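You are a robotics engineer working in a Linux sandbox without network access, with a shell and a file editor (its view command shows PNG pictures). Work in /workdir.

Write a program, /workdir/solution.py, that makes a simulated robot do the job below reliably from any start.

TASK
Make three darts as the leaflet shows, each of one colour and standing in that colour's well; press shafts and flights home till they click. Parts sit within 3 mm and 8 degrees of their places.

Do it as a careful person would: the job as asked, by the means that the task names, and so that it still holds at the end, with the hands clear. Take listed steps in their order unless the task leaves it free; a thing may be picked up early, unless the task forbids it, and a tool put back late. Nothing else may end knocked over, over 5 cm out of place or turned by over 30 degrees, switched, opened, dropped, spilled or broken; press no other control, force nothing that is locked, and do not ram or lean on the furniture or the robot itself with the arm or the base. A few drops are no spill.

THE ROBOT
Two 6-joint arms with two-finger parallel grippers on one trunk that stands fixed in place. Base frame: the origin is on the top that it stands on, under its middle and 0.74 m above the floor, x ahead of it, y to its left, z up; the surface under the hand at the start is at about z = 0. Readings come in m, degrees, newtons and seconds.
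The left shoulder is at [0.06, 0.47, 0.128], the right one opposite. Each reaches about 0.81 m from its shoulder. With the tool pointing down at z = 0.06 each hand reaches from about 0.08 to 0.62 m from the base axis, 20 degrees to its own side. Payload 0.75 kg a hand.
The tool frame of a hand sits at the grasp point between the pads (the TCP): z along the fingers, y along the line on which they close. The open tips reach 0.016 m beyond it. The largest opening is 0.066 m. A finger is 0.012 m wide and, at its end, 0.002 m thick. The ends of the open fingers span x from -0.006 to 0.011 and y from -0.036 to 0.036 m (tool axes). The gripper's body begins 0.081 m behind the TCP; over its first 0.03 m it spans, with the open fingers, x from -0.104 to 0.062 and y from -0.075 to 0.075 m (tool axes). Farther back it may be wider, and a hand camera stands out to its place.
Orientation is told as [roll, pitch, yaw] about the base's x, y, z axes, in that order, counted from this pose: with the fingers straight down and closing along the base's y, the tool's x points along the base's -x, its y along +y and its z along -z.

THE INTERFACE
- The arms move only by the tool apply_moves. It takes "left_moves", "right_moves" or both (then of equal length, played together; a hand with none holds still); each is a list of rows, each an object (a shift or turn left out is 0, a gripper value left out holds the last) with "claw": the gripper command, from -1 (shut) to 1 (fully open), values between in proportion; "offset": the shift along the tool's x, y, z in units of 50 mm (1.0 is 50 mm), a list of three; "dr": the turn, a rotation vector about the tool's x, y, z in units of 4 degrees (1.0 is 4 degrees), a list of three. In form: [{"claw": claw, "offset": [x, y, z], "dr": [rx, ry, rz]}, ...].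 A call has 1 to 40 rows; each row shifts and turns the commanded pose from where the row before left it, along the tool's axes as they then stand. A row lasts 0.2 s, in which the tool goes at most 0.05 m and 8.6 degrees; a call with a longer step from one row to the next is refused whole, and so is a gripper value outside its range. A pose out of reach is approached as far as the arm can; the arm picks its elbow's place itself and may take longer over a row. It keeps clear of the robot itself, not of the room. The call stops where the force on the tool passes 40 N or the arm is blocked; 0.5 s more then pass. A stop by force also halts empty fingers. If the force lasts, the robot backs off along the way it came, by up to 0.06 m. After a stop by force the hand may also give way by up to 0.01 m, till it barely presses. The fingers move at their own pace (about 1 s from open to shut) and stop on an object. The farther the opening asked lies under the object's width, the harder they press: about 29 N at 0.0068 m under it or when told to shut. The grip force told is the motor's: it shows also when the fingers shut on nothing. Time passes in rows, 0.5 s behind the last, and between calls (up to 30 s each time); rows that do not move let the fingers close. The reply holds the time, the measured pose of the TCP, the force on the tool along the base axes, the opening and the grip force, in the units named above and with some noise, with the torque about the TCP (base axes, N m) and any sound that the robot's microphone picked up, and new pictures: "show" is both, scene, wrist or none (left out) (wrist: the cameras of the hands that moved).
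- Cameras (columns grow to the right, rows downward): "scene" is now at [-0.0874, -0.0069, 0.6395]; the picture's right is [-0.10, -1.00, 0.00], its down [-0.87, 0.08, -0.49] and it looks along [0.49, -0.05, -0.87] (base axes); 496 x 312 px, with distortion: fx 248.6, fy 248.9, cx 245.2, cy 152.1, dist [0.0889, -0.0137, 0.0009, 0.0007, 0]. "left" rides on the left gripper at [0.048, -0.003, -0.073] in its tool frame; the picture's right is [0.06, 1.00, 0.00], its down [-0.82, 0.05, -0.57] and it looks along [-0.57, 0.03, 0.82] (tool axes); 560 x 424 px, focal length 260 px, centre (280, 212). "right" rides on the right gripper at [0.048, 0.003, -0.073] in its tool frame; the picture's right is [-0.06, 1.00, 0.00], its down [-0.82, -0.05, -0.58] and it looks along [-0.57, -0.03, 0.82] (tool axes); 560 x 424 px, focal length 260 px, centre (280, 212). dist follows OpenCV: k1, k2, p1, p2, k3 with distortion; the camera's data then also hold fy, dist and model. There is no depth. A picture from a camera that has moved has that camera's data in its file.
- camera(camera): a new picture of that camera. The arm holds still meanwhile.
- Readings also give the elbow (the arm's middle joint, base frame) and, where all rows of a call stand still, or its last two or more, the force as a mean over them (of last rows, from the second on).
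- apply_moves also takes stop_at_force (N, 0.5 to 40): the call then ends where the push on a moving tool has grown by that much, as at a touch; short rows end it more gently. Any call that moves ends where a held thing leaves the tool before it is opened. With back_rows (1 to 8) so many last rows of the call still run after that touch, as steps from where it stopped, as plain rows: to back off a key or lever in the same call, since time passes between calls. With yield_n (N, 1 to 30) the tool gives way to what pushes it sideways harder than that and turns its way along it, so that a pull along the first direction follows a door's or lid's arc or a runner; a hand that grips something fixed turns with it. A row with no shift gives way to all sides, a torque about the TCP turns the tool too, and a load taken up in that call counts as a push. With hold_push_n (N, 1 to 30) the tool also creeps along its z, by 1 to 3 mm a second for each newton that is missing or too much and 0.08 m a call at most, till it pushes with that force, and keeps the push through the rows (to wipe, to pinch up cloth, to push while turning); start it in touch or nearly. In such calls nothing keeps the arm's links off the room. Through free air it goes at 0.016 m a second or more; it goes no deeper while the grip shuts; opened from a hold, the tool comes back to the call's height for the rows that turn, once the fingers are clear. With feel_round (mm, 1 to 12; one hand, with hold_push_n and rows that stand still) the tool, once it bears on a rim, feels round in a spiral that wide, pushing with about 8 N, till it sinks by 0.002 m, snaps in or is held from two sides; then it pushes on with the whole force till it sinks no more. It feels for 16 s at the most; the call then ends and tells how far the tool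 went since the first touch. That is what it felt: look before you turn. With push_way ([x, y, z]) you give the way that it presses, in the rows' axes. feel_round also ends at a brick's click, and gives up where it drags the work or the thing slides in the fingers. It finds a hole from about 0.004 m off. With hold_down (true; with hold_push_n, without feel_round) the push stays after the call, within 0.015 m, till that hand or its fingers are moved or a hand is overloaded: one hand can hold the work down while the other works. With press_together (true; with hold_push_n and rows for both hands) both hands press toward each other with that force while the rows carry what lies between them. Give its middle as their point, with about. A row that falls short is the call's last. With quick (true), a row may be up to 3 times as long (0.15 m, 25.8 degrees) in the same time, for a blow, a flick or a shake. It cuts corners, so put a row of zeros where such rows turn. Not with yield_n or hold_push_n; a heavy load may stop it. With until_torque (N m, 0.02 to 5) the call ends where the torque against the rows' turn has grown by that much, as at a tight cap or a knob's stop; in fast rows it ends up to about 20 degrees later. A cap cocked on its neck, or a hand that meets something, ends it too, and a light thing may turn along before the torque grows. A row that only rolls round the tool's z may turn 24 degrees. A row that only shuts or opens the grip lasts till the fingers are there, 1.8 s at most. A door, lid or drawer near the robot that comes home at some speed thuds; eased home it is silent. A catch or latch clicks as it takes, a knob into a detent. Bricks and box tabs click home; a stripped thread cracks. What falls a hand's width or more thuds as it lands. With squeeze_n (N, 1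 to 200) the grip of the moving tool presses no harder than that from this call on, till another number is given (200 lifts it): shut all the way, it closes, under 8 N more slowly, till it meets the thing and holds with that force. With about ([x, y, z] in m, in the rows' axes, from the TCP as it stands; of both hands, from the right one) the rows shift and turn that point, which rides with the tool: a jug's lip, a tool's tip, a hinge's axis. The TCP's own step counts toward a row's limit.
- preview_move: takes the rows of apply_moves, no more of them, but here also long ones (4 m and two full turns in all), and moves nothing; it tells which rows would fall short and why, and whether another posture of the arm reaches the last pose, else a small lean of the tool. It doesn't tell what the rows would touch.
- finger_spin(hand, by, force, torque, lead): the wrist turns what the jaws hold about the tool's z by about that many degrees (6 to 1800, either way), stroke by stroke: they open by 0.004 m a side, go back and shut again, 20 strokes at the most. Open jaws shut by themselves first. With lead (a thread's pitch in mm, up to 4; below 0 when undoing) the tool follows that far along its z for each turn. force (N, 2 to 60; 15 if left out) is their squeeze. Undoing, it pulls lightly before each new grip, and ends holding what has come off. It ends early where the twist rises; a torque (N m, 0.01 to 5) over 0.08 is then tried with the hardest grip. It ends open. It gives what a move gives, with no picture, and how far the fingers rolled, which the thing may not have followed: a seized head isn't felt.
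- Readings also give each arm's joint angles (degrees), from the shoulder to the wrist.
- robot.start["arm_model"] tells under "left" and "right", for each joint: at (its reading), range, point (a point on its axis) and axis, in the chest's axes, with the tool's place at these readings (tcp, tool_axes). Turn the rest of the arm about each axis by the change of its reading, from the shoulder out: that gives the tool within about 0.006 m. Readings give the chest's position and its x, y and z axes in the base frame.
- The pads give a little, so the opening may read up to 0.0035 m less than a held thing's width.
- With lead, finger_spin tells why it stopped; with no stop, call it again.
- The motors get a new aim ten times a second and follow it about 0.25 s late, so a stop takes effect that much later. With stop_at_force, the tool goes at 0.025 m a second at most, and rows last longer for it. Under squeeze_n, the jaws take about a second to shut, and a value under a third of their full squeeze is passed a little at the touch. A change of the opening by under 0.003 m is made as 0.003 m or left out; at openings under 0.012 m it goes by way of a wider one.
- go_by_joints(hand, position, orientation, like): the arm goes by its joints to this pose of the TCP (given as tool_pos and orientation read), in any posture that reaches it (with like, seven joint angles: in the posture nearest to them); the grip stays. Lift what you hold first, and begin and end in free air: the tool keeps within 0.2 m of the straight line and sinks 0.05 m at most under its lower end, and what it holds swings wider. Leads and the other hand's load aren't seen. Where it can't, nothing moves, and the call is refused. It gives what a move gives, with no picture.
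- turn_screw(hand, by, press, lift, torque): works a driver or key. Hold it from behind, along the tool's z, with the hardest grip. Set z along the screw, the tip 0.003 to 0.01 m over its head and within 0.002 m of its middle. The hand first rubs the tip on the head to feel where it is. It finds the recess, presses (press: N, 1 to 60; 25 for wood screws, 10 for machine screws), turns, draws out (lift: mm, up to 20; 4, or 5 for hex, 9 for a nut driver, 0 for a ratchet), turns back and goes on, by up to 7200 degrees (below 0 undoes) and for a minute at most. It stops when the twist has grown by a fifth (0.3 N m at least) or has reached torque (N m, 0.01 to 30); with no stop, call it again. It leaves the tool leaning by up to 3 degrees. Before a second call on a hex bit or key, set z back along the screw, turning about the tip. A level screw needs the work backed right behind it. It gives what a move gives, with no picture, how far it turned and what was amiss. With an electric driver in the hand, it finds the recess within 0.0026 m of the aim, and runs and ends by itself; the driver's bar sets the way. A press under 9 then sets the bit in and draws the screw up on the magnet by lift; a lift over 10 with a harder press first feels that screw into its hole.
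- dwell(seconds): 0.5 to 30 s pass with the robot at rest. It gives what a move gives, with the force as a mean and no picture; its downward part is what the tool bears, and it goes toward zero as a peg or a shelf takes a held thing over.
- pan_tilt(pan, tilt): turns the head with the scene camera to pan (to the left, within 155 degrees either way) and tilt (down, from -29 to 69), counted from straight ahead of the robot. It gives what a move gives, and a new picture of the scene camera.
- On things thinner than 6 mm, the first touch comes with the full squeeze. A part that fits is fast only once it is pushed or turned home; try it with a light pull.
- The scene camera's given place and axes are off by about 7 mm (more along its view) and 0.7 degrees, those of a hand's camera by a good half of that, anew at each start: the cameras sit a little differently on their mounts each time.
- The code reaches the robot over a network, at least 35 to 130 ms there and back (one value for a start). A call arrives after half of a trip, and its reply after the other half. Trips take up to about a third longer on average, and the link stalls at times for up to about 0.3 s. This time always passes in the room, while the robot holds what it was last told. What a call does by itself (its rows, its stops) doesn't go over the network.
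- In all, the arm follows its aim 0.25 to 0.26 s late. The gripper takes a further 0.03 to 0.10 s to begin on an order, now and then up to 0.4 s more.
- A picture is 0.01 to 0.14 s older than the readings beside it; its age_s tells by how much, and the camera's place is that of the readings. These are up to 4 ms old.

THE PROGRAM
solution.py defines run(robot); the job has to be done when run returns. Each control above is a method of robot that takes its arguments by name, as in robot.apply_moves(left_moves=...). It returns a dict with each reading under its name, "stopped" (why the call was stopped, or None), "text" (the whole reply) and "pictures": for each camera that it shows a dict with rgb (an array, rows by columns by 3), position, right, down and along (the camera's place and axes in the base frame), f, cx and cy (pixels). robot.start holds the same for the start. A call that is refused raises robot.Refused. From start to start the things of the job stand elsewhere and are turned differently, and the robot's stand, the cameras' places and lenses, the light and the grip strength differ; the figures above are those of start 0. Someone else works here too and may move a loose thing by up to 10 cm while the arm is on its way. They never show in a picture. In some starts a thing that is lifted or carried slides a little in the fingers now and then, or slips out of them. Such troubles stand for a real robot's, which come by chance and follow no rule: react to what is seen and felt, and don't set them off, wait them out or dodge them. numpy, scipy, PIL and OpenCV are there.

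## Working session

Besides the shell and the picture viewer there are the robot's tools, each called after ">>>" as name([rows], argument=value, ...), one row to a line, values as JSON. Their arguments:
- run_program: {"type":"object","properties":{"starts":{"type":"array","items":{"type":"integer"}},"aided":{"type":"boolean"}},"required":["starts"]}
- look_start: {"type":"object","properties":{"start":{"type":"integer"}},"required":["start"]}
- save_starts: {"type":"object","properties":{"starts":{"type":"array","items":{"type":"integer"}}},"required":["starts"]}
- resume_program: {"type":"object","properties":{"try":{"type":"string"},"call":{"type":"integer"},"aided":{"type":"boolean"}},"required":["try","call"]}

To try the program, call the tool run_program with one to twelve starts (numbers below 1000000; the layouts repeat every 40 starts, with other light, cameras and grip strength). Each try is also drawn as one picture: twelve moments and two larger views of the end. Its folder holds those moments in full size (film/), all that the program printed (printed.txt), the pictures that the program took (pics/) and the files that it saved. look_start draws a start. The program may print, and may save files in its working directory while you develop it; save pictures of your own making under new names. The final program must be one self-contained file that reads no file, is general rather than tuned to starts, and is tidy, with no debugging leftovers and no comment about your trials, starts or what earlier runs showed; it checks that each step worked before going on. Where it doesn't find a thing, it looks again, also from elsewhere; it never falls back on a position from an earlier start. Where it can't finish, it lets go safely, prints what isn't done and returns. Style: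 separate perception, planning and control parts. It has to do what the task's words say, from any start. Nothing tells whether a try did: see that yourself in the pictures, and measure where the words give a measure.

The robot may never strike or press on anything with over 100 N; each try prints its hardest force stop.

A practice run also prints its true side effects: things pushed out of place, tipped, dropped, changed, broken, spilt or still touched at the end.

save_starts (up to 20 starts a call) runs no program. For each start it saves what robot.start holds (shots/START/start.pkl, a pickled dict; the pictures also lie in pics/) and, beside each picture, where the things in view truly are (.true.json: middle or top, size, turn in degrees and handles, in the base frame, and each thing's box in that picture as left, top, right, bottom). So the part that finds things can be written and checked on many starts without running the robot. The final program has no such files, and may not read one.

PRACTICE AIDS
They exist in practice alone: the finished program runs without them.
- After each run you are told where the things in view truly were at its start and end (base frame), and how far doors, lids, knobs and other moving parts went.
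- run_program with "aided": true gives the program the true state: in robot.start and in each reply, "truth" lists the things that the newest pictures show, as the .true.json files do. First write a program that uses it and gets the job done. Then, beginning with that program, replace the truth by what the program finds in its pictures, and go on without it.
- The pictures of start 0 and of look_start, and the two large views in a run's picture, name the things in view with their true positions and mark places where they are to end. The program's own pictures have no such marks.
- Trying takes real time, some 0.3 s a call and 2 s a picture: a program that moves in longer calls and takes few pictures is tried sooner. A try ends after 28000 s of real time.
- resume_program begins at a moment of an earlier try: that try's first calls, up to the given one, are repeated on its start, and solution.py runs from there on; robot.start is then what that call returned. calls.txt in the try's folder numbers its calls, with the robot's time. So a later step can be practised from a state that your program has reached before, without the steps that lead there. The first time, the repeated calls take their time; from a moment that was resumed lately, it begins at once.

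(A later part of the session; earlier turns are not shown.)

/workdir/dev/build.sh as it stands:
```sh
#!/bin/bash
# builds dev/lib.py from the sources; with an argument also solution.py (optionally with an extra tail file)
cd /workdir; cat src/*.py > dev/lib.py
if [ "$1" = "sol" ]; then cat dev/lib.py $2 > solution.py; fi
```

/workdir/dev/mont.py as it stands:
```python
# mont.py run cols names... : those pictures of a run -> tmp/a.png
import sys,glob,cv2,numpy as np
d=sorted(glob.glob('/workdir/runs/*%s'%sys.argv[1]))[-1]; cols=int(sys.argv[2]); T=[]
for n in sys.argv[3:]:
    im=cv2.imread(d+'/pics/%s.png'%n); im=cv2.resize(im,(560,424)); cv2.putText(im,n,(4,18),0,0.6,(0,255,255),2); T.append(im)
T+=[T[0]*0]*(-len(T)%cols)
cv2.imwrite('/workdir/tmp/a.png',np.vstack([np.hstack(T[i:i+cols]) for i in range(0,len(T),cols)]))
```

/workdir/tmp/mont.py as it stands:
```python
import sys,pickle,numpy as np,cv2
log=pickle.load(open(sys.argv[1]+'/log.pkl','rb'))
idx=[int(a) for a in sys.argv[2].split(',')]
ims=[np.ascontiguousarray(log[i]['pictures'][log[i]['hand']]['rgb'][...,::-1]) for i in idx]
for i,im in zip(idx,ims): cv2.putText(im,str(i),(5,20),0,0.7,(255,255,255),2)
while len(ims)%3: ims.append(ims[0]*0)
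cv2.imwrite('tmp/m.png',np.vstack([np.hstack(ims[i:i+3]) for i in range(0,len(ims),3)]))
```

View /workdir/tmp/a.png

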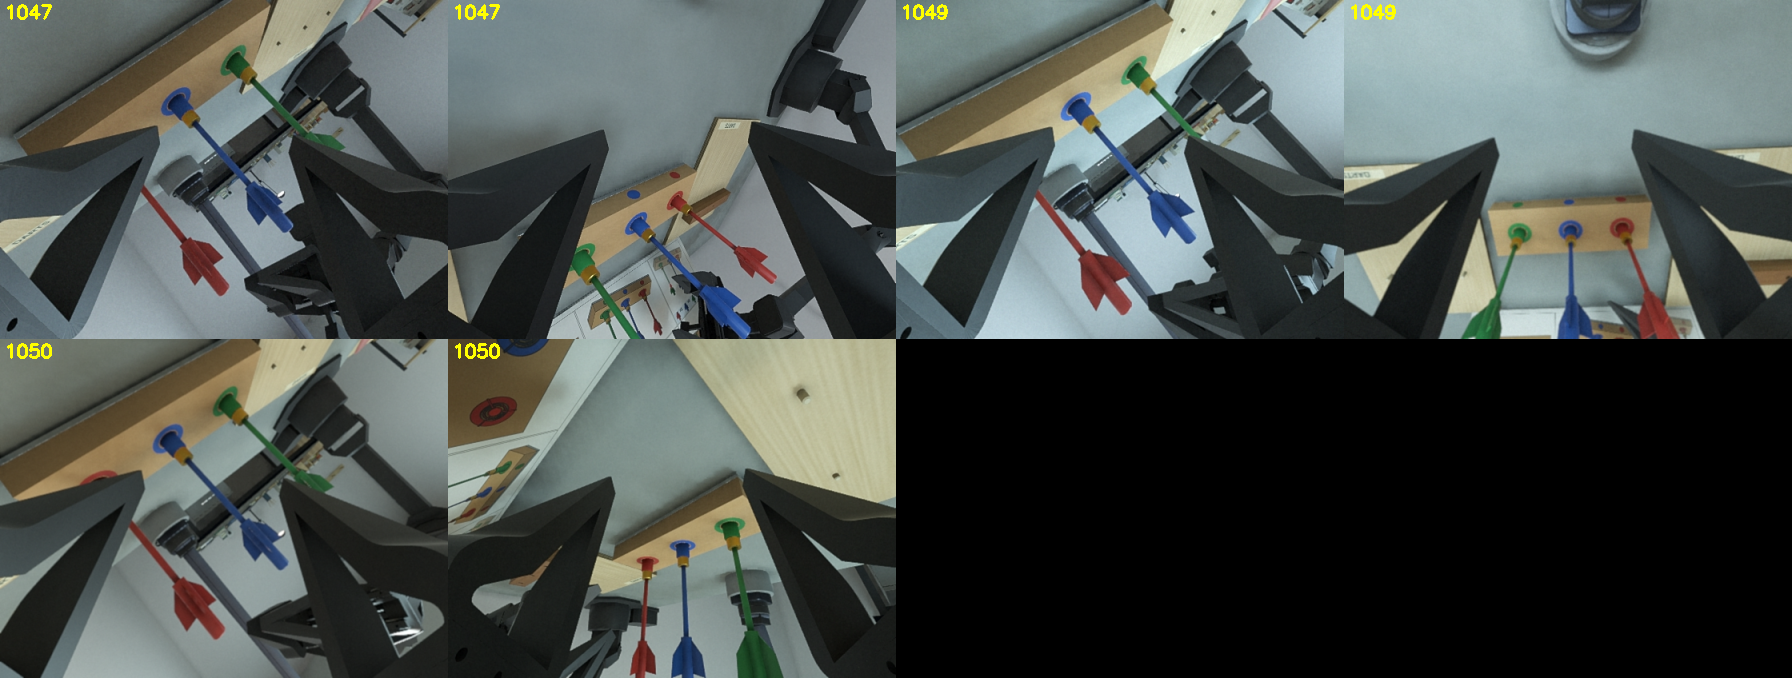

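View /workdir/runs/059_start1050/film.png

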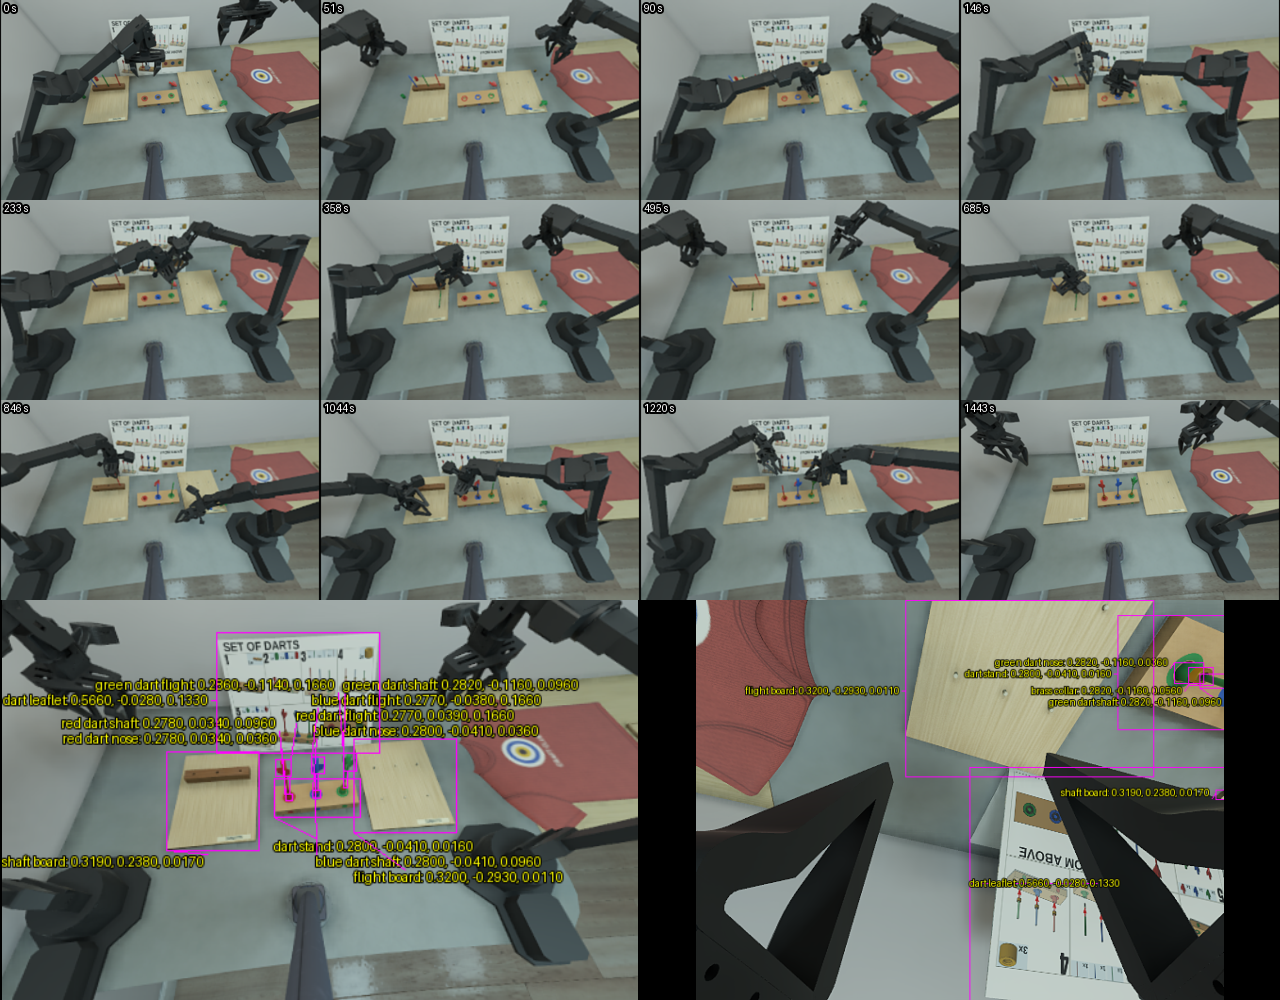

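```bash
cd /workdir; cat dev/tail.py; grep -n "not seen where it should be" -B75 -A12 src/50_parts.py
```

```text
# ---------------- development only ----------------
import pickle, time, traceback
np.set_printoptions(precision=1, suppress=True, linewidth=200)
_LOG = []; _TILES = []; _STATE = {}; _OUT = []
def dbg(*a, watch=None):
    r = _LOG[-1][2] if _LOG else {}
    _OUT.append('%4d %5.1f ' % (len(_LOG), _STATE.get('clock', 0)) + ' '.join('%.2f' % x if isinstance(x, float) else str(x) for x in a))
    if watch:
        part, target, views = watch
        if r.get('truth'):
            errs = []
            for p in (part, target):
                if p is None or not (p.hand or p.pose is not None): continue
                c = carry(views[-1].tools[p.hand] @ p.held if p.hand else p.pose, Z * p.kind.length / 2)
                if p.kind is WELL:
                    T = [carry(flat_pose(*t['centre'][:2], (t['yaw'] + 90) * DEG), WELL_PLACES[p.colour] + Z * STAND_TOP) for t in r['truth'] if t['name'] == 'dart stand']; tilt = [0]
                else:
                    T = [np.array(t['centre']) for t in r['truth'] if p.kind.name in t['name'] and p.colour in t['name']]; tilt = [t.get('tilt') for t in r['truth'] if p.kind.name in t['name'] and p.colour in t['name']]
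                if T: i = np.argmin([np.linalg.norm(c - t) for t in T]); errs.append((c - T[i]) / MM); _OUT[-1] += ' | err %s t%s' % (errs[-1], tilt[i])
            if len(errs) == 2: _OUT[-1] += ' REL %s' % (errs[0] - errs[1])
        for v in views:
            sol = [p.kind.solid.at(v.tools[p.hand] @ p.held if p.hand else p.pose) for p in (part, target) if p is not None and (p.hand or p.pose is not None)]
            c = v.project(target.point(1) if target is not None and target.pose is not None else sol[0].centre)[0]; R, S = 55, 2
            c = np.clip(c, (R, R - 20), v.size - R)
            M = np.array([[S, 0, (R - c[0]) * S], [0, S, (R - c[1]) * S]])
            t = cv2.warpAffine(v.image[..., ::-1], M, (2 * R * S, 2 * R * S), flags=cv2.INTER_CUBIC)
            for so in sol:
                for q in v.project(visible_outline(v, so)[0])[0]:
                    x, y = (M @ np.r_[q, 1]).round().astype(int)
                    if 0 <= x < 2 * R * S and 0 <= y < 2 * R * S: t[y, x] = 255
            cv2.putText(t, '%d %s' % (len(_LOG), v.hand[0]), (2, 14), 0, 0.5, (0, 255, 255), 1); _TILES.append(t); _STATE.setdefault('tiles', []).append(len(_LOG))
class _Proxy:
    def __init__(self, robot): self._r = robot; self.start = robot.start; self.Refused = robot.Refused
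    def __getattr__(self, name):
        f = getattr(self._r, name)
        def call(**k):
            r = f(**k); _LOG.append((name, k, r)); _STATE['clock'] = r.get('clock', _STATE.get('clock', 0)) or 0
            return r
        return call
class _P(pickle.Pickler):
    def persistent_id(self, o):
        if isinstance(o, type) and globals().get(o.__name__) is o: return o.__name__
        if isinstance(o, Kind): return o.name.upper()
        if isinstance(o, _Proxy): return 'robot'
class _U(pickle.Unpickler):
    def persistent_load(self, n): return _STATE['robot'] if n == 'robot' else globals()[n]
def _save(*state):
    if 'robot' in _STATE: _P(open('state%d.pkl' % len(_LOG), 'wb')).dump(state); dbg('saved', len(_LOG))
def _load(tag, n):
    import glob
    return _U(open(glob.glob('/workdir/runs/*%s*/state%d.pkl' % (tag, n))[0], 'rb')).load()
_run = run
def run(robot):
    t = time.process_time()
    _STATE['robot'] = _Proxy(robot)
    try: _run(_STATE['robot'])
    except BaseException: _OUT.append(traceback.format_exc()); print(traceback.format_exc()[-600:])
    _OUT.append('cpu %.0f s, clock %.0f' % (time.process_time() - t, _STATE['clock']))
    open('trace.txt', 'w').write('\n'.join(_OUT) + '\n')
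    open('tiles.txt', 'w').write(' '.join(map(str, _STATE.get('tiles', []))))
    pickle.dump((robot.start, _LOG), open('log.pkl', 'wb'))
    for k in range(0, len(_TILES), 48):
        T = _TILES[k:k + 48]; T += [T[0] * 0] * (-len(T) % 8)
        cv2.imwrite('tiles%d.png' % (k // 48), np.vstack([np.hstack(T[i:i + 8]) for i in range(0, len(T), 8)]))
372-        mask = np.zeros(self.shape, np.uint8)
373-        for solid in solids:
374-            if mask.size and (self.view.project(solid.points)[1] > 2 * MM).all():
375-                mask |= silhouette(self.view, solid, self.corner, self.shape)
376-        return cv2.dilate(mask, None, iterations=widening) > 0 if mask.size else mask > 0
377-
378-    def misfit(self, held):
379-        """The pixels that speak against a pose in the tool's frame, as a share of those that it covers."""
380-        if not self.sure.size:
381-            return 0.0
382-        covered = silhouette(self.view, self.part.kind.painted.at(self.tool @ held), self.corner, self.shape)
383-        return np.where(covered, self.never, self.sure).sum() / (covered.sum() + 50)
384-
385-
386-def measure_held(part, views, scene):
387-    """Updates how a part sits in the fingers, and tells whether the views show it there.
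388-
389-    If it does not sit about as believed, all the ways in which it may have slipped are tried.
390-    """
391-    def fitted(held):
392-        fit = held_fit(part, held)
393-        refine([fit], views, scene, (7, 4, 3, 2))
394-        return fit
395-
396-    def doubt(held):
397-        change = twist_of(invert(grip_pivot(part)) @ held @ invert(part.held) @ grip_pivot(part))
398-        return (sum(patch.misfit(held) for patch in patches)
399-                + np.linalg.norm(change[:3]) / (200 * MM) + abs(change[4]) / (200 * DEG))
400-
401-    def merit(fit):
402-        return fit.support() - doubt(fit.pose()) + 0.08 * (fit is fits[0])
403-
404-    patches = [Patch(view, part, scene) for view in views]
405-    fits = [fitted(part.held)]
406-    dbg('    held first', fits[0].support(), doubt(fits[0].pose()))
407-    if merit(fits[0]) < 0.68:
408-        slides = box(range(-9, 10, 3), (0,), range(-9, 10, 3))
409-        for swing in np.arange(-36, 37, 9) * DEG:
410-            fits.append(fitted(min((slipped(part, slide, swing, spin) for slide in slides
411-                                    for spin in part.kind.spins), key=doubt)))
412-    best = max(fits, key=merit)
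413-    dbg('    held best', best.support(), doubt(best.pose()), len(fits))
414-    seen = best.support() > min(0.45, 0.2 + doubt(best.pose())) or best.best_support(views) > 0.65
415-    if seen:
416-        best.adopt()
417-    return seen
418-
419-
420-class Alignment:
421-    """A carried part and what it is to enter, fitted together to all the views taken of them."""
422-
423-    def __init__(self, part, target, scene):
424-        self.part, self.target, self.scene = part, target, scene
425-        self.fits = [held_fit(part, part.held), resting_fit(target, target.pose, 1.5 * MM)]
426-        self.fits[0].spread[4] = 2 * DEG
427-        self.views = []
428-
429-    def add(self, views):
430-        """Updates both poses, and returns the covariance of the level offset between end and mouth."""
431-        for view in views:
432-            if view.wobble == BETWEEN_ARMS:
433-                load = self.part.kind.painted.at(view.tools[self.part.hand] @ self.part.held)
434-                register(view, visible_outline(view, load), self.part.colour)
435-        drifts = [0 * Z] if self.views else [0 * Z, views[-1].drift(self.target.point(1))]
436-        self.views += views
437-        load, host = self.fits
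438-        trials = [[replace(load, start=load.start @ turn(Z * spin)),
439-                   replace(host, start=shift(drift) @ host.start, pivot=shift(drift) @ host.pivot)]
440-                  for drift in drifts for spin in self.part.kind.spins]
441-        covariances = [refine(fits, self.views, self.scene, (6, 3, 2, 2)) for fits in trials]
442-        best = max(range(len(trials)), key=lambda i: sum(fit.support() for fit in trials[i]) + 0.03 * (i == 0))
443-        self.fits = trials[best]
444-        for fit in self.fits:
445-            dbg('    support', fit.part, np.array([fit.support([view]) for view in views]) * 10, [round(v) for v in fit.outline.values()], fit.state[:3] / MM, fit.state[3:] / DEG)
446-            if fit.best_support(views) < 0.35:
447:                raise Setback(f'the {fit.part} is not seen where it should be')
448-            fit.adopt()
449-        tool = views[-1].tools[self.part.hand]
450-        rows = [np.c_[np.eye(3), np.cross(np.eye(3), point).T] @ twist_map(pivot) for point, pivot in (
451-            (carry(tool, self.part.held[:3, 3]), tool @ self.fits[0].pivot),
452-            (self.target.point(1), self.fits[1].pivot))]
453-        offset = np.c_[rows[0], -rows[1]][:2]
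454-        return offset @ covariances[best] @ offset.T
455-
456-
```

```bash
cd /workdir; dev/build.sh sol dev/tail.py; cat dev/audit.py | head -60; cat dev/st.py
```

```text
# audit.py tags : end state from the last truths, events, and things that moved away from the hands (aided runs)
from st import *
import re
for tag in sys.argv[1:]:
    log=logof(tag); L=open(rundir(tag)+'/trace.txt').read().split('\n'); last={}; col=[]; moves=[]; fmax=0
    for i,(n,k,r) in enumerate(log):
        if 'left_tool_pos' not in r: continue
        fmax=max(fmax,*(np.linalg.norm(r[h+'_contact_force']) for h in HANDS))
        T=r.get('truth',[]) if k.get('show') else []
        for t in T:
            c=np.array(t['centre'])
            if 'collar' in t['name']: continue
            if t['name'] in last:
                j,c0,t0=last[t['name']]
                d=np.linalg.norm(c-c0)
                held=any(x[2][h+'_grip_force']>2 and min(np.linalg.norm(x[2][h+'_tool_pos']-p) for p in (c,c0))<0.075 for x in log[max(j-1,0):i+1] if 'left_tool_pos' in x[2] for h in HANDS)
                if d>0.0035 and not held: moves.append('%s@%d-%d:%.0f'%(t['name'].replace('dart ',''),j+1,i+1,d/MM))
            last[t['name']]=(i,c,t.get('tilt'))
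        c=[np.array(t['centre']) for t in T if 'collar' in t['name']]
        if len(c)==3: col=c
    ok=len(col)==3
    for d in COLOURS:
        n,s,f=(last['%s dart %s'%(d,k)][1] for k in ('nose','shaft','flight'))
        ok&=abs(n[2]-.036)<.0011 and abs(s[2]-.096)<.0011 and abs(f[2]-.166)<.0011 and any(np.linalg.norm(c-n-(0,0,.02))<.0025 for c in col) and all(last['%s dart %s'%(d,k)][2]<=2 for k in ('nose','shaft','flight'))
    cnt={w:sum(w in l for l in L) for w in ('DETOUR','FREE','JAM','NOCLICK','EASED','TOUCH','entered?','survey')}
    print(tag[-7:],'OK' if ok else 'BAD','F%.0f'%fmax,' '.join('%s%d'%(w[:3],c) for w,c in cnt.items() if c-(w=='survey')),'|',*moves,'|',*[re.sub(r' +',' ',l)[:75] for l in L if 'SETBACK' in l][:4])
import sys,pickle,glob,time
sys.path.insert(0,'/workdir/dev')
from lib import *
import lib
np.set_printoptions(precision=1,suppress=True,linewidth=200)
lib.dbg=lambda *a,**k:None
class U(pickle.Unpickler):
    def persistent_load(s,n): return None if n=='robot' else getattr(lib,n)
def rundir(tag): return sorted(glob.glob('/workdir/runs/*%s'%tag))[-1]
def states(tag): return sorted(int(f.split('state')[-1][:-4]) for f in glob.glob(rundir(tag)+'/state*.pkl'))
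def state(tag,n):
    n=max(k for k in states(tag) if k<=n); return U(open(rundir(tag)+'/state%d.pkl'%n,'rb')).load()
def logof(tag): return pickle.load(open(rundir(tag)+'/log.pkl','rb'))[1]
```

>>> run_program(starts=[1050], aided=true)

```text
start 1050: the program ran to its end; ended at 950 s after 637 calls; force stops 0; side effects: none; picture: runs/060_start1050/film.png
truly, at the start (base frame, m): dart stand middle [0.28, -0.041, 0.016], turned -88.0 degrees; red dart nose middle [0.448, 0.319, 0.023], turned 153.0 degrees; brass collar middle [0.42, -0.494, 0.006], turned -126.0 degrees; blue dart nose middle [0.201, -0.063, 0.014], turned 55.0 degrees; brass collar middle [0.459, -0.431, 0.006], turned -69.0 degrees; green dart nose middle [0.335, 0.377, 0.014], turned 179.0 degrees; brass collar middle [0.388, -0.449, 0.006], turned 163.0 degrees; red dart shaft middle [0.38, 0.173, 0.071], turned -90.0 degrees; red dart flight middle [0.372, -0.14, 0.014], turned 147.0 degrees; blue dart shaft middle [0.38, 0.303, 0.071], turned -90.0 degrees; blue dart flight middle [0.194, -0.295, 0.023], turned -29.0 degrees; green dart shaft middle [0.38, 0.238, 0.071], turned -90.0 degrees; green dart flight middle [0.211, -0.386, 0.023], turned -149.0 degrees; dart leaflet middle [0.566, -0.028, 0.133], turned -90.0 degrees; shaft board middle [0.32, 0.238, 0.017], turned -90.0 degrees; flight board middle [0.32, -0.293, 0.011], turned -90.0 degrees
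truly, at the end (base frame, m): dart stand middle [0.28, -0.041, 0.016], turned -88.0 degrees; red dart nose middle [0.278, 0.034, 0.036], turned 153.0 degrees; brass collar middle [0.278, 0.034, 0.056], turned -85.0 degrees; blue dart nose middle [0.28, -0.041, 0.036], turned 63.0 degrees; brass collar middle [0.283, -0.115, 0.056], turned -11.0 degrees; green dart nose middle [0.283, -0.115, 0.036], turned -136.0 degrees; brass collar middle [0.281, -0.041, 0.056], turned 116.0 degrees; red dart shaft middle [0.278, 0.034, 0.096], turned -16.0 degrees; red dart flight middle [0.28, 0.03, 0.166], turned 29.0 degrees; blue dart shaft middle [0.28, -0.041, 0.096], turned 120.0 degrees; blue dart flight middle [0.285, -0.04, 0.166], turned 97.0 degrees; green dart shaft middle [0.283, -0.115, 0.096], turned -16.0 degrees; green dart flight middle [0.287, -0.113, 0.166], turned 120.0 degrees; flight board middle [0.32, -0.293, 0.011], turned -90.0 degrees; shaft board middle [0.319, 0.239, 0.017], turned -90.0 degrees; dart leaflet middle [0.566, -0.028, 0.133], turned -90.0 degrees
Setback with the blue dart: the blue nose is not where it was.
Setback with the red dart: the red flight is not where it was.
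Setback with the red dart: the red flight is not where it was.
Setback with the red dart: the red flight is not where it was.
All three darts are made.
```

```bash
cd /workdir; awk 'NR>=185 && NR<=260' runs/059_start1050/calls.txt | cut -c1-110 | awk '{printf "%s | ", $0} NR%2==0 {print ""}' | head -50; ls runs/059_start1050/pics | grep png | sed -n 60,110p | tr '\n' ' '
```

```text
185 267.4 s preview_move | 186 270.6 s apply_moves | 
187 271.8 s apply_moves | 188 273.7 s apply_moves | 
189 274.5 s apply_moves | 190 275.5 s apply_moves | 
191 276.9 s apply_moves | 192 277.2 s preview_move | 
193 278.6 s apply_moves | 194 279.4 s apply_moves | 
195 279.9 s preview_move | 196 281.9 s apply_moves | 
197 282.1 s preview_move | 198 286.8 s apply_moves | 
199 286.9 s preview_move | 200 288.9 s apply_moves | 
201 289.7 s apply_moves | 202 289.9 s preview_move | 
203 292.9 s apply_moves | 204 293.7 s apply_moves | 
205 293.8 s preview_move | 206 297.6 s apply_moves | 
207 298.5 s apply_moves | 208 298.7 s preview_move | 
209 301.5 s apply_moves | 210 302.3 s apply_moves | 
211 302.4 s preview_move | 212 304.3 s apply_moves | 
213 305.1 s apply_moves | 214 305.2 s preview_move | 
215 306.6 s apply_moves | 216 307.4 s apply_moves | 
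217 307.6 s preview_move | 218 309.4 s apply_moves | 
219 310.2 s apply_moves | 220 310.3 s preview_move | 
221 312.7 s apply_moves | 222 313.5 s apply_moves | 
223 313.6 s preview_move | 224 316.2 s apply_moves | 
225 317.1 s apply_moves | 226 317.2 s preview_move | 
227 319.2 s apply_moves | 228 320.0 s apply_moves | 
229 320.1 s preview_move | 230 323.1 s apply_moves | 
231 324.0 s apply_moves | 232 324.1 s preview_move | 
233 328.0 s apply_moves | 234 328.8 s apply_moves | 
235 328.9 s preview_move | 236 331.7 s apply_moves | 
237 332.5 s apply_moves | 238 332.7 s preview_move | 
239 334.5 s apply_moves | 240 335.3 s apply_moves | 
241 335.4 s preview_move | 242 336.8 s apply_moves | 
243 337.6 s apply_moves | 244 337.7 s preview_move | 
245 339.3 s apply_moves | 246 340.1 s apply_moves | 
247 340.2 s preview_move | 248 342.6 s apply_moves | 
249 343.4 s apply_moves | 250 343.6 s preview_move | 
251 346.4 s apply_moves | 252 347.2 s apply_moves | 
253 355.6 s preview_move | 254 358.2 s apply_moves | 
255 359.0 s apply_moves | 256 362.4 s preview_move | 
257 363.8 s apply_moves | 258 364.8 s apply_moves | 
259 367.1 s apply_moves | 260 368.9 s apply_moves | 
170_right.png 175_left.png 178_left.png 188_left.png 188_right.png 195_right.png 198_right.png 206_left.png 206_right.png 213_right.png 216_right.png 227_left.png 235_left.png 238_left.png 241_left.png 244_left.png 248_left.png 251_left.png 254_left.png 257_left.png 260_left.png 263_right.png 267_right.png 270_right.png 273_right.png 276_right.png 279_right.png 282_right.png 286_right.png 289_right.png 293_left.png 296_left.png 303_left.png 307_left.png 310_left.png 317_left.png 320_left.png 326_left.png 334_left.png 338_left.png 341_left.png 347_left.png 350_left.png 360_left.png 363_left.png 366_left.png 369_left.png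 372_left.png 375_left.png 379_left.png 382_left.png 
```

```bash
cd /workdir; grep -n "support green nose\|SETBACK\|red flight" runs/060_start1050/trace.txt | cut -c1-200 | head -50
```

```text
16:  70  99.3     support green nose [8.  9.1] [91, 20] [ 0.2 -0.  -0.6] [-0.1 -0.3 -0.3]
25:  76 109.5     support green nose [7.2 7.2] [91, 19, 62, 9] [ 0.4 -0.1 -0.8] [ 0.1 -0.6 -0.4]
47:  94 134.0 SETBACK blue nose the blue nose is not where it was 
149: 184 262.6     support green nose [0.  8.6] [27] [ 1.2 -0.4  0.1] [0.9 0.5 0. ]
158: 189 271.3     support green nose [0.  9.2] [23, 4, 23] [ 2.8 -1.5 -3.8] [-0.6  0.4  0. ]
164: 192 281.6     support green nose [0.  8.9] [42, 42, 17] [ 0.4 -0.7 -4.8] [-1.2 -3.1  0. ]
175: 199 293.5     support green nose [4.2 8.9] [42, 42, 17, 1, 17] [ 0.3 -0.7 -5. ] [-1.2 -2.9  0. ]
184: 204 301.8     support green nose [7.1 8.9] [42, 42, 17, 1, 17, 5, 17] [ 0.3 -0.9 -5.2] [-1.3 -2.6  0. ]
506: 484 739.4 red flight by left cost 3.1 tilt 34.00
514: 494 751.8 SETBACK red flight the red flight is not where it was 
516: 500 759.4   search red flight [ 369.  -139.2   25. ] 1 [ 369.8 -138.6   16.8] None
518: 500 759.4 red flight by left cost 4.2 tilt 34.00
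526: 510 771.6 SETBACK red flight the red flight is not where it was 
528: 516 776.6   search red flight [ 369.3 -138.1   25. ] 1 [ 369.7 -138.8   17.2] None
553: 574 846.3 red flight by left cost 3.0 tilt 34.00
559: 582 861.6 SETBACK red flight the red flight is not where it was 
561: 588 867.9   search red flight [ 368.8 -139.2   25. ] 1 [ 369.4 -139.1   17.5] None
563: 588 867.9 red flight by left cost 3.8 tilt 34.00
580: 608 903.5     support red flight [2.6 9.1] [25, 73] [ 0.  -0.  -0.1] [-0.3  0.1 -0.2]
587: 612 911.2     support red flight [2.4 8.8] [26, 73, 23, 76] [-0.  -0.  -0.2] [-0.6  0.4 -0.6]
592: 615 916.7     support red flight [5.4 8.9] [26, 73, 21, 76, 22, 69] [0.1 0.1 0.2] [ 0.3 -0.1 -1.4]
597: 617 919.8     support red flight [3.5 9.1] [26, 73, 21, 75, 22, 69, 24, 69] [0.1 0.1 0.3] [ 0.4 -0.2 -1.5]
```

```bash
cd /workdir; sed -n 140,200p runs/060_start1050/trace.txt | cut -c1-210; dev/py dev/mont.py 059_start1050 2 188_left 188_right 206_left 206_right
```

```text
 178 248.1   travel right 1 [ 22. -10.  94.   0.  92.   0.] 22.00
 180 251.7   travel left 2 [-68.5  32.6  55.8  -4.5  55.4   9.6] 22.00
 182 255.9   travel right 1 [  31.4   41.    73.1   51.6  109.6 -130.7] 22.00
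 184 262.6     register dark [-1.4  0.8] 9.72 0.40
 184 262.6     held first 0.84 0.38
 184 262.6     held best 0.84 0.38 10
 184 262.6    purchase 22.88
 184 262.6     register green [-0.7 -2.4] 65.69 0.70
 184 262.6     support green shaft [8.5 7.4] [95, 93] [0.1 0.  0. ] [-0. -0. -0.]
 184 262.6     support green nose [0.  8.6] [27] [ 1.2 -0.4  0.1] [0.9 0.5 0. ]
 184 262.6   line up [-2.7  0.4 29.1] lean 0.8 sd [0.2 1.5] | err [-3.  -0.7 -2.7] t0 | err [-1.7 -1.2  2.2] t0 REL [-1.3  0.5 -4.9]
 185 265.1    settle [ 1.5  0.5 -3.6]
 186 266.9    settle [2.9 1.6 0.6]
 187 268.7    settle [ 1.7  0.9 -5. ]
 188 270.5    settle [ 0.2 -0.5 -0.7]
 189 271.3     register dark [-1.   1.3] 17.57 0.52
 189 271.3     register green [0.4 1.2] 66.34 0.71
 189 271.3     support green shaft [9.  7.1] [95, 92, 95, 93] [ 0.2  0.  -0.5] [ 0.  -0.1 -0. ]
 189 271.3     support green nose [0.  9.2] [23, 4, 23] [ 2.8 -1.5 -3.8] [-0.6  0.4  0. ]
 189 271.3   line up [-1.5  0.3 10.6] lean 0.0 sd [0.1 1.4] | err [-3.5 -0.4 -2.1] t1 | err [-0.1 -1.9 -1.7] t0 REL [-3.4  1.5 -0.4]
 190 271.3   travel right 3 [  30.5  -10.7  147.6   81.2   34.  -115.9] 22.00
 192 281.6     register dark [-1.   1.1] 29.99 0.96
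 192 281.6     register green [0.2 1.9] 80.24 0.99
 192 281.6     support green shaft [8.3 9.7] [93, 92, 93, 92, 93, 81] [-0.1  0.  -0.1] [ 0.1  0.1 -0.1]
 192 281.6     support green nose [0.  8.9] [42, 42, 17] [ 0.4 -0.7 -4.8] [-1.2 -3.1  0. ]
 192 281.6   line up [ 2.2 -0.1 10.1] lean 0.3 sd [0.1 0.2] | err [-3.7 -1.  -1.6] t1 | err [-3.3 -0.9 -2.7] t0 REL [-0.4 -0.1  1.1]
 193 283.7    settle [-0.1 -0.7  0. ]
 194 285.5    settle [ 0.8  1.  -2.3]
 195 287.3    settle [-0.9  0.2 -1.1]
 196 289.1    settle [-2.2 -1.   2.5]
 197 290.9    settle [-0.2 -1.1  4.7]
 198 292.7    settle [ 0.2 -1.2  2.4]
 199 293.5     register dark [-0.7  1.3] 29.53 0.95
 199 293.5     register green [0.2 2.1] 80.38 0.98
 199 293.5     support green shaft [8.1 9.8] [93, 93, 93, 92, 93, 81, 93, 81] [-0.2  0.   0. ] [ 0.1  0.2 -0.1]
 199 293.5     support green nose [4.2 8.9] [42, 42, 17, 1, 17] [ 0.3 -0.7 -5. ] [-1.2 -2.9  0. ]
 199 293.5   line up [ 0.  -0.7  9.7] lean 0.2 sd [0.1 0.1] | err [-3.1 -0.2 -2.2] t0 | err [-3.4 -1.  -2.9] t0 REL [0.2 0.8 0.6]
 200 295.6    settle [ 0.3  0.7 -0.3]
 201 297.4    settle [-1.  -0.4  2.4]
 202 299.2    settle [-0.3  0.6  0.7]
 203 301.0    settle [ 0.5 -0.   1.9]
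 204 301.8     register dark [-0.6  1.4] 29.47 0.96
 204 301.8     register green [0.2 2. ] 80.19 0.99
 204 301.8     support green shaft [8.4 9.7] [93, 93, 93, 93, 93, 81, 93, 82, 91, 82] [-0.3  0.   0.3] [ 0.1  0.2 -0.1]
 204 301.8     support green nose [7.1 8.9] [42, 42, 17, 1, 17, 5, 17] [ 0.3 -0.9 -5.2] [-1.3 -2.6  0. ]
 204 301.8   line up [0.2 0.3 8.9] lean 0.1 sd [0.1 0.1] | err [-3.8 -0.5 -2.1] t0 | err [-3.4 -1.2 -3. ] t0 REL [-0.4  0.7  0.9]
 204 301.8 saved 204
 204 301.8    in [0.2 0.3 8.9] [0.3, -2.5, 3.3] 32.90 None
 205 303.8    in [-0.6 -0.1 -3.1] [0.8, -2.8, 2.9] 32.60 None
 206 304.8    in [-0.5 -0.4 -5.4] [1.8, -2.5, 3.1] 33.10 None
 207 306.0    in [ -0.3   0.7 -10.6] [0.7, -2.0, 3.4] 32.70 None
 208 307.0    in [  1.   -1.8 -12. ] [2.7, -4.9, 7.8] 32.90 None
 208 307.0    in [  1.   -1.8 -12. ] [2.7, -4.9, 7.8] 32.90 None
 209 307.8    in [  1.9  -2.8 -12.3] [0.9, -2.6, 7.8] 32.90 None
 210 308.6    in [  1.7  -2.2 -12.4] [1.9, -2.3, 10.3] 32.50 None
 211 309.4    in [  0.7   1.5 -13.7] [-1.1, 3.3, 12.0] 33.00 snap
 214 313.0 saved 214
 214 313.0 blue shaft by left cost 0.5 tilt 12.00
 215 313.0   travel left 2 [ -34.4    4.9   96.5    9.8   83.3 -124. ] 22.00
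 218 320.3   reach True moved 0.2 turned 0.1 [ 0.4  0.2 48.6]
 220 323.6    settle [-0.2  0.  -0.9]
```

View /workdir/tmp/a.png

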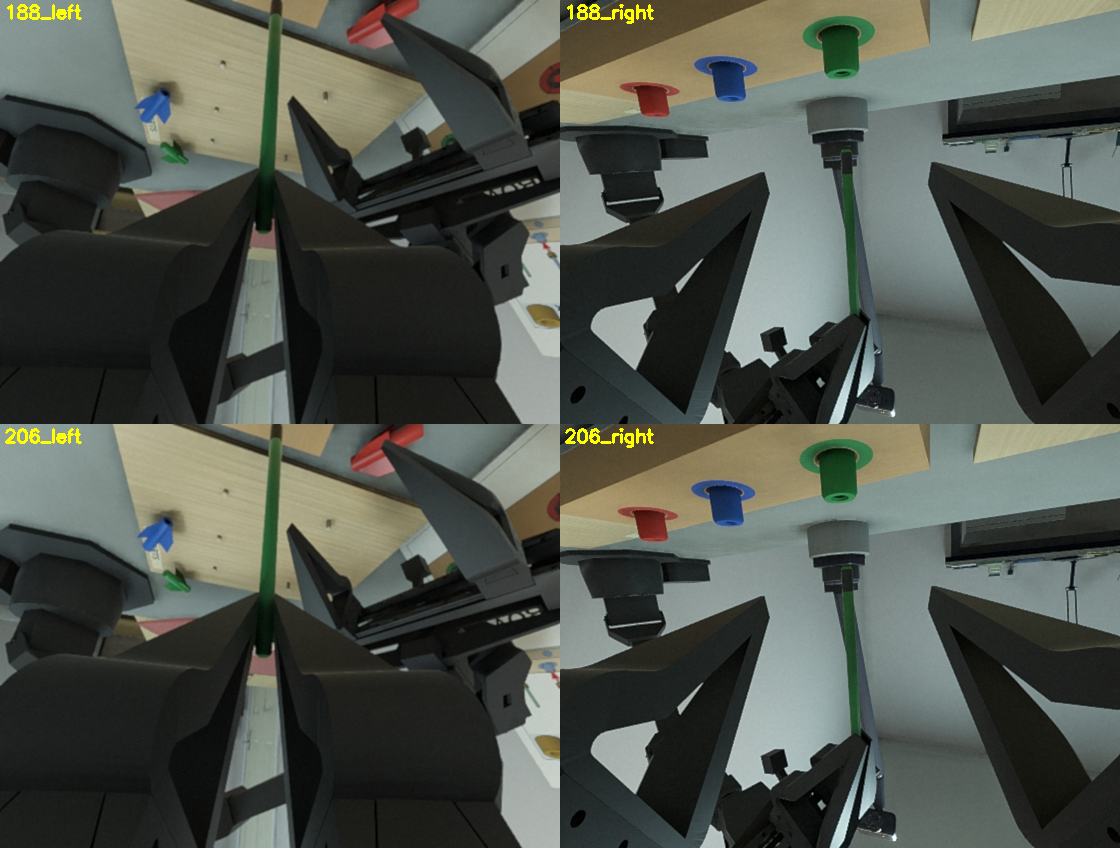

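```bash
cd /workdir; cat dev/grab.py; echo ----; cat dev/val.py; echo ----; sed -n 1,135p src/50_parts.py
```

```text
# grab.py tag state upto : replays from a saved state with the run's own program and dumps every Alignment (start state + batches of views)
import sys,glob,io,copy,pickle
sys.path.insert(0,'/workdir/dev')
from replay import *
def grab(d,n,upto,m=None):
    m=m or module(d+'/solution.py'); f=Fake(d,upto) if not hasattr(m,'fake') else m.fake; m.fake=f; f.i=n; f.upto=min(upto,len(f.log))
    m._STATE['robot']=m._Proxy(f); m._LOG[:]=f.log[:n]; m._save=lambda *a:None
    job=m._U(open(d+'/state%d.pkl'%n,'rb')).load()[0]
    A=m.Alignment; out=[]
    if not hasattr(A,'oi'): A.oi,A.oa=A.__init__,A.add
    def dump(o): b=io.BytesIO(); m._P(b).dump(o); return b.getvalue()
    def init(s,part,target,scene): s.rec=[dump((part,target,scene)),[]]; out.append((part.kind.name,f.i,s.rec)); A.oi(s,part,target,scene)
    def add(s,views): s.rec[1].append((f.i,dump(views),f.log[f.i-1][2].get('truth'))); return A.oa(s,views)
    A.__init__,A.add=init,add
    try: job.assemble()
    except End: pass
    return m,out
if __name__=='__main__':
    d=sorted(glob.glob('/workdir/runs/*%s'%sys.argv[1]))[-1]
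    m,out=grab(d,int(sys.argv[2]),int(sys.argv[3]))
    for k,i,rec in out: pickle.dump(rec,open('/workdir/tmp/al2/%s_%d_%s.pkl'%(d.split('/')[-1],i,k),'wb')); print(k,i,len(rec[1]))
    print('\n'.join(l[:150] for l in m._OUT if 'support' in l or 'SETB' in l))
----
from st import *
import io
def load(f):
    blob,batches=pickle.load(open(f,'rb'))
    return (*U(io.BytesIO(blob)).load(),[(n,U(io.BytesIO(v)).load(),t) for n,v,t in batches])
def tile(v,fits,scene,centre,S=4,R=50):
    c=np.clip(v.project(centre)[0],(R,R-15),v.size-R); M=np.array([[S,0,(R-c[0])*S],[0,S,(R-c[1])*S]])
    t=cv2.warpAffine(v.image[...,::-1],M,(2*R*S,2*R*S),flags=cv2.INTER_CUBIC)
    for fit in fits:
        around=[(p.colour,p.solid()) for p in scene.others() if p not in [f.part for f in fits]]+[(o.part.colour,o.solid(v)) for o in fits if o is not fit]
        hid=scene.fixtures+[s for _,s in around]+scene.tops(sunk=MM); around+=[(c,scene.well(c).solid()) for c in COLOURS]
        pts=[]; o=lib.visible_outline
        def spy(*a,**k): r=o(*a,**k); pts.append(r) if r[2].sum()>=1 else 0; return r
        lib.visible_outline=spy
        E=part_edges(v,fit.part,fit.carrier(v)@fit.pose(),4,hid,[s for c,s in around if c==fit.part.colour]); lib.visible_outline=o
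        for e,(p,_,_) in zip(E,pts):
            for q,n,off,ok in zip(v.project(p)[0],e.normals,e.offsets,e.found):
                cv2.circle(t,tuple((M@np.r_[q,1]).round().astype(int)),1,(255,255,255),-1)
                if ok: cv2.circle(t,tuple((M@np.r_[q+n*off,1]).round().astype(int)),1,(0,0,255),-1)
    return t
if __name__=='__main__':
    part,target,scene,batches=load(glob.glob('/workdir/tmp/al2/*%s*'%sys.argv[1])[0]); al=Alignment(part,target,scene); T=[]
    for n,views,truth in batches:
        try: al.add(views)
        except Setback as e: print(n,e)
        print(n,[[round(f.support([v]),2) for v in al.views] for f in al.fits],[round(al.fits[1].outline[v]) for v in al.views],al.fits[1].state[:3]/MM,[round(v.wobble/MM,2) for v in al.views])
        T.append([tile(v,al.fits,scene,target.point(.8)) for v in al.views[-4:]])
    T=[r+[r[0]*0]*(4-len(r)) for r in T]
    cv2.imwrite('/workdir/tmp/a.png',np.vstack([np.hstack(r) for r in T]))
----
# =============================================================================
# Perception: the parts
# =============================================================================

FAVOUR = 1.2        # another pose has to explain the pictures this much better than the expected one
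PLAIN_EVIDENCE = 0.5        # of which end is which: what one good near view gives at least


@dataclass(eq=False)
class Fit:
    """A pose of a part that is being fitted to pictures.

    The pose may differ from `start` by a twist about `pivot` of the size `spread`.
    For a part in a hand, both are given in that hand's tool frame.
    """
    part: Part
    start: np.ndarray
    pivot: np.ndarray
    spread: np.ndarray
    hand: str = None
    state: np.ndarray = field(default_factory=lambda: np.zeros(6))
    outline: Counter = field(default_factory=Counter)       # per view: how much of it should show
    matched: Counter = field(default_factory=Counter)       # per view: how much of it does show

    def carrier(self, view):
        return view.tools[self.hand] if self.hand else np.eye(4)

    def pose(self):
        return self.pivot @ nudge(self.state) @ invert(self.pivot) @ self.start

    def solid(self, view):
        return self.part.kind.solid.at(self.carrier(view) @ self.pose())

    def adopt(self):
        """Gives the part the fitted pose."""
        if self.hand:
            self.part.held = self.pose()
        else:
            self.part.pose, self.part.views = self.pose(), [view for view, _ in self.matched.most_common(5)]

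    def support(self, views=None):
        """The share of the visible outline that the pictures bear out."""
        views = views or list(self.outline)
        return sum(self.matched[view] for view in views) / (sum(self.outline[view] for view in views) + 2)

    def best_support(self, views):
        return max(self.support([view]) for view in views)


def levelled(kind, pose):
    """The pose of a short part turned about its middle until it is plumb or level, if it nearly is."""
    axis, middle = pose[:3, 2], shift(carry(pose, Z * kind.length / 2))
    true = unit(axis * (Z if abs(axis[2]) > 0.8 else X + Y))
    if not kind.holes or angle_between(axis, true) > 10 * DEG:
        return pose
    return middle @ turn(np.cross(axis, true)) @ invert(middle) @ pose


def resting_fit(part, pose, slack=4 * MM):
    """A fit for a part that stands or lies on something."""
    pose = levelled(part.kind, pose)
    axis = pose[:3, 2]
    if abs(axis[2]) > 0.8:
        lean = (0.7 if part.kind is WELL or part.kind.holes and not part.dart else 3) * DEG
        spin = 15 * DEG if part.kind is FLIGHT else 1e-6
        return Fit(part, pose, shift(pose[:3, 3]), np.array([slack, slack, MM, lean, lean, spin]))
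    pivot = shift(carry(pose, Z * part.kind.length / 2)) @ turn(Z * yaw_of(axis))
    rise, roll, pitch = (2, 12, 4) if part.kind is FLIGHT else (0.7, 1e-6, 2)
    return Fit(part, pose, pivot, np.array([slack, slack, rise * MM, roll * DEG, pitch * DEG, 15 * DEG]))


def part_edges(view, part, pose, reach, hiders, alike):
    """Edges of a part's outline, and of the rim and the mouth of each bored end that faces the camera."""
    kind = part.kind
    found = [find_edges(view, kind.painted.at(pose), part.colour, reach, hiders=hiders, alike=alike)]
    for end in kind.holes:
        facing = unit(view.eye - carry(pose, kind.rims[end].centre)) @ pose[:3, 2] * (2 * end - 1)
        if facing > 0.25:
            face = carry(pose, circle(0.75 * kind.radius, end * kind.length))
            face = face[~np.any([solid.blocks(view.eye, face) for solid in view.hands], axis=0)]
            if len(face):
                shade = np.median(view.sample(view.project(face)[0][None])[0], axis=0)
                found.append(find_edges(view, kind.rims[end].at(pose), shade, min(reach, 3),
                                        hiders=hiders, alike=alike))
                if facing > 0.4:
                    found.append(find_edges(view, kind.mouths[end].at(pose), shade, min(reach, 3),
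                                            hollow=True, hiders=hiders))
    return [edges for edges in found if edges]


def refine(fits, views, scene, reaches=(5, 3, 2, 2)):
    """Fits poses jointly to the edges in the views, and returns their states' covariance.

    Each view may be a little shifted, least of all one of the camera's own load. It may show things
    a little too wide, and each part's body and bore may be a little thicker than its model's.
    """
    fitted = [fit.part for fit in fits]
    still = [(part.colour, part.solid()) for part in scene.others() if part not in fitted]
    rings = [(colour, scene.well(colour).solid()) for colour in COLOURS]
    tops = scene.tops(sunk=MM)
    wobbles = [0.25 + (0.15 * MM if fits[0].hand == view.hand else view.wobble)
               * view.focal / np.linalg.norm(fits[0].solid(view).centre - view.eye) for view in views]
    spread = np.concatenate([fit.spread for fit in fits] + [(size, size, 0.25) for size in wobbles]
                            + [[0.12 * MM, 0.4 * MM] * len(fits)])
    state = np.zeros(len(spread))
    poses = 6 * len(fits)
    state[:poses] = np.concatenate([fit.state for fit in fits])
    covariance = np.diag(spread ** 2)
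    for reach in reaches:
        sightings = []
        for (j, view), (i, fit) in itertools.product(enumerate(views), enumerate(fits)):
            around = still + [(other.part.colour, other.solid(view)) for other in fits if other is not fit]
            hiders = scene.fixtures + [solid for _, solid in around]
            if fit.part.kind is not WELL:
                hiders, around = hiders + tops, around + rings
            for edges in part_edges(view, fit.part, fit.carrier(view) @ fit.pose(), reach + wobbles[j], hiders,
                                    [solid for colour, solid in around if colour == fit.part.colour]):
                rows = np.zeros((len(edges.weights), len(spread)))
                pivot = fit.carrier(view) @ fit.pivot @ shift(fit.state[:3])
                rows[:, 6 * i:6 * i + 6] = edges.rows @ twist_map(pivot)
                rows[:, poses + 3 * j:poses + 3 * j + 3] = np.c_[edges.normals, np.ones(len(rows))]
                rows[:, 2 * (i - len(fits)) + edges.hollow] = edges.swelling
                sightings.append((fit, view, edges, rows, edges.offsets - rows[:, poses:] @ state[poses:]))
        for fit in fits:
            fit.outline, fit.matched = Counter(), Counter()
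        if not sightings:
            break
        step, covariance = robust_step(
            np.vstack([rows for *_, rows, _ in sightings]),
            np.concatenate([offsets for *_, offsets in sightings]),
            np.concatenate([edges.weights * edges.found for _, _, edges, _, _ in sightings]),
            state, spread, reach / 4)
        state += step
        for i, fit in enumerate(fits):
            fit.state = state[6 * i:6 * i + 6].copy()
```

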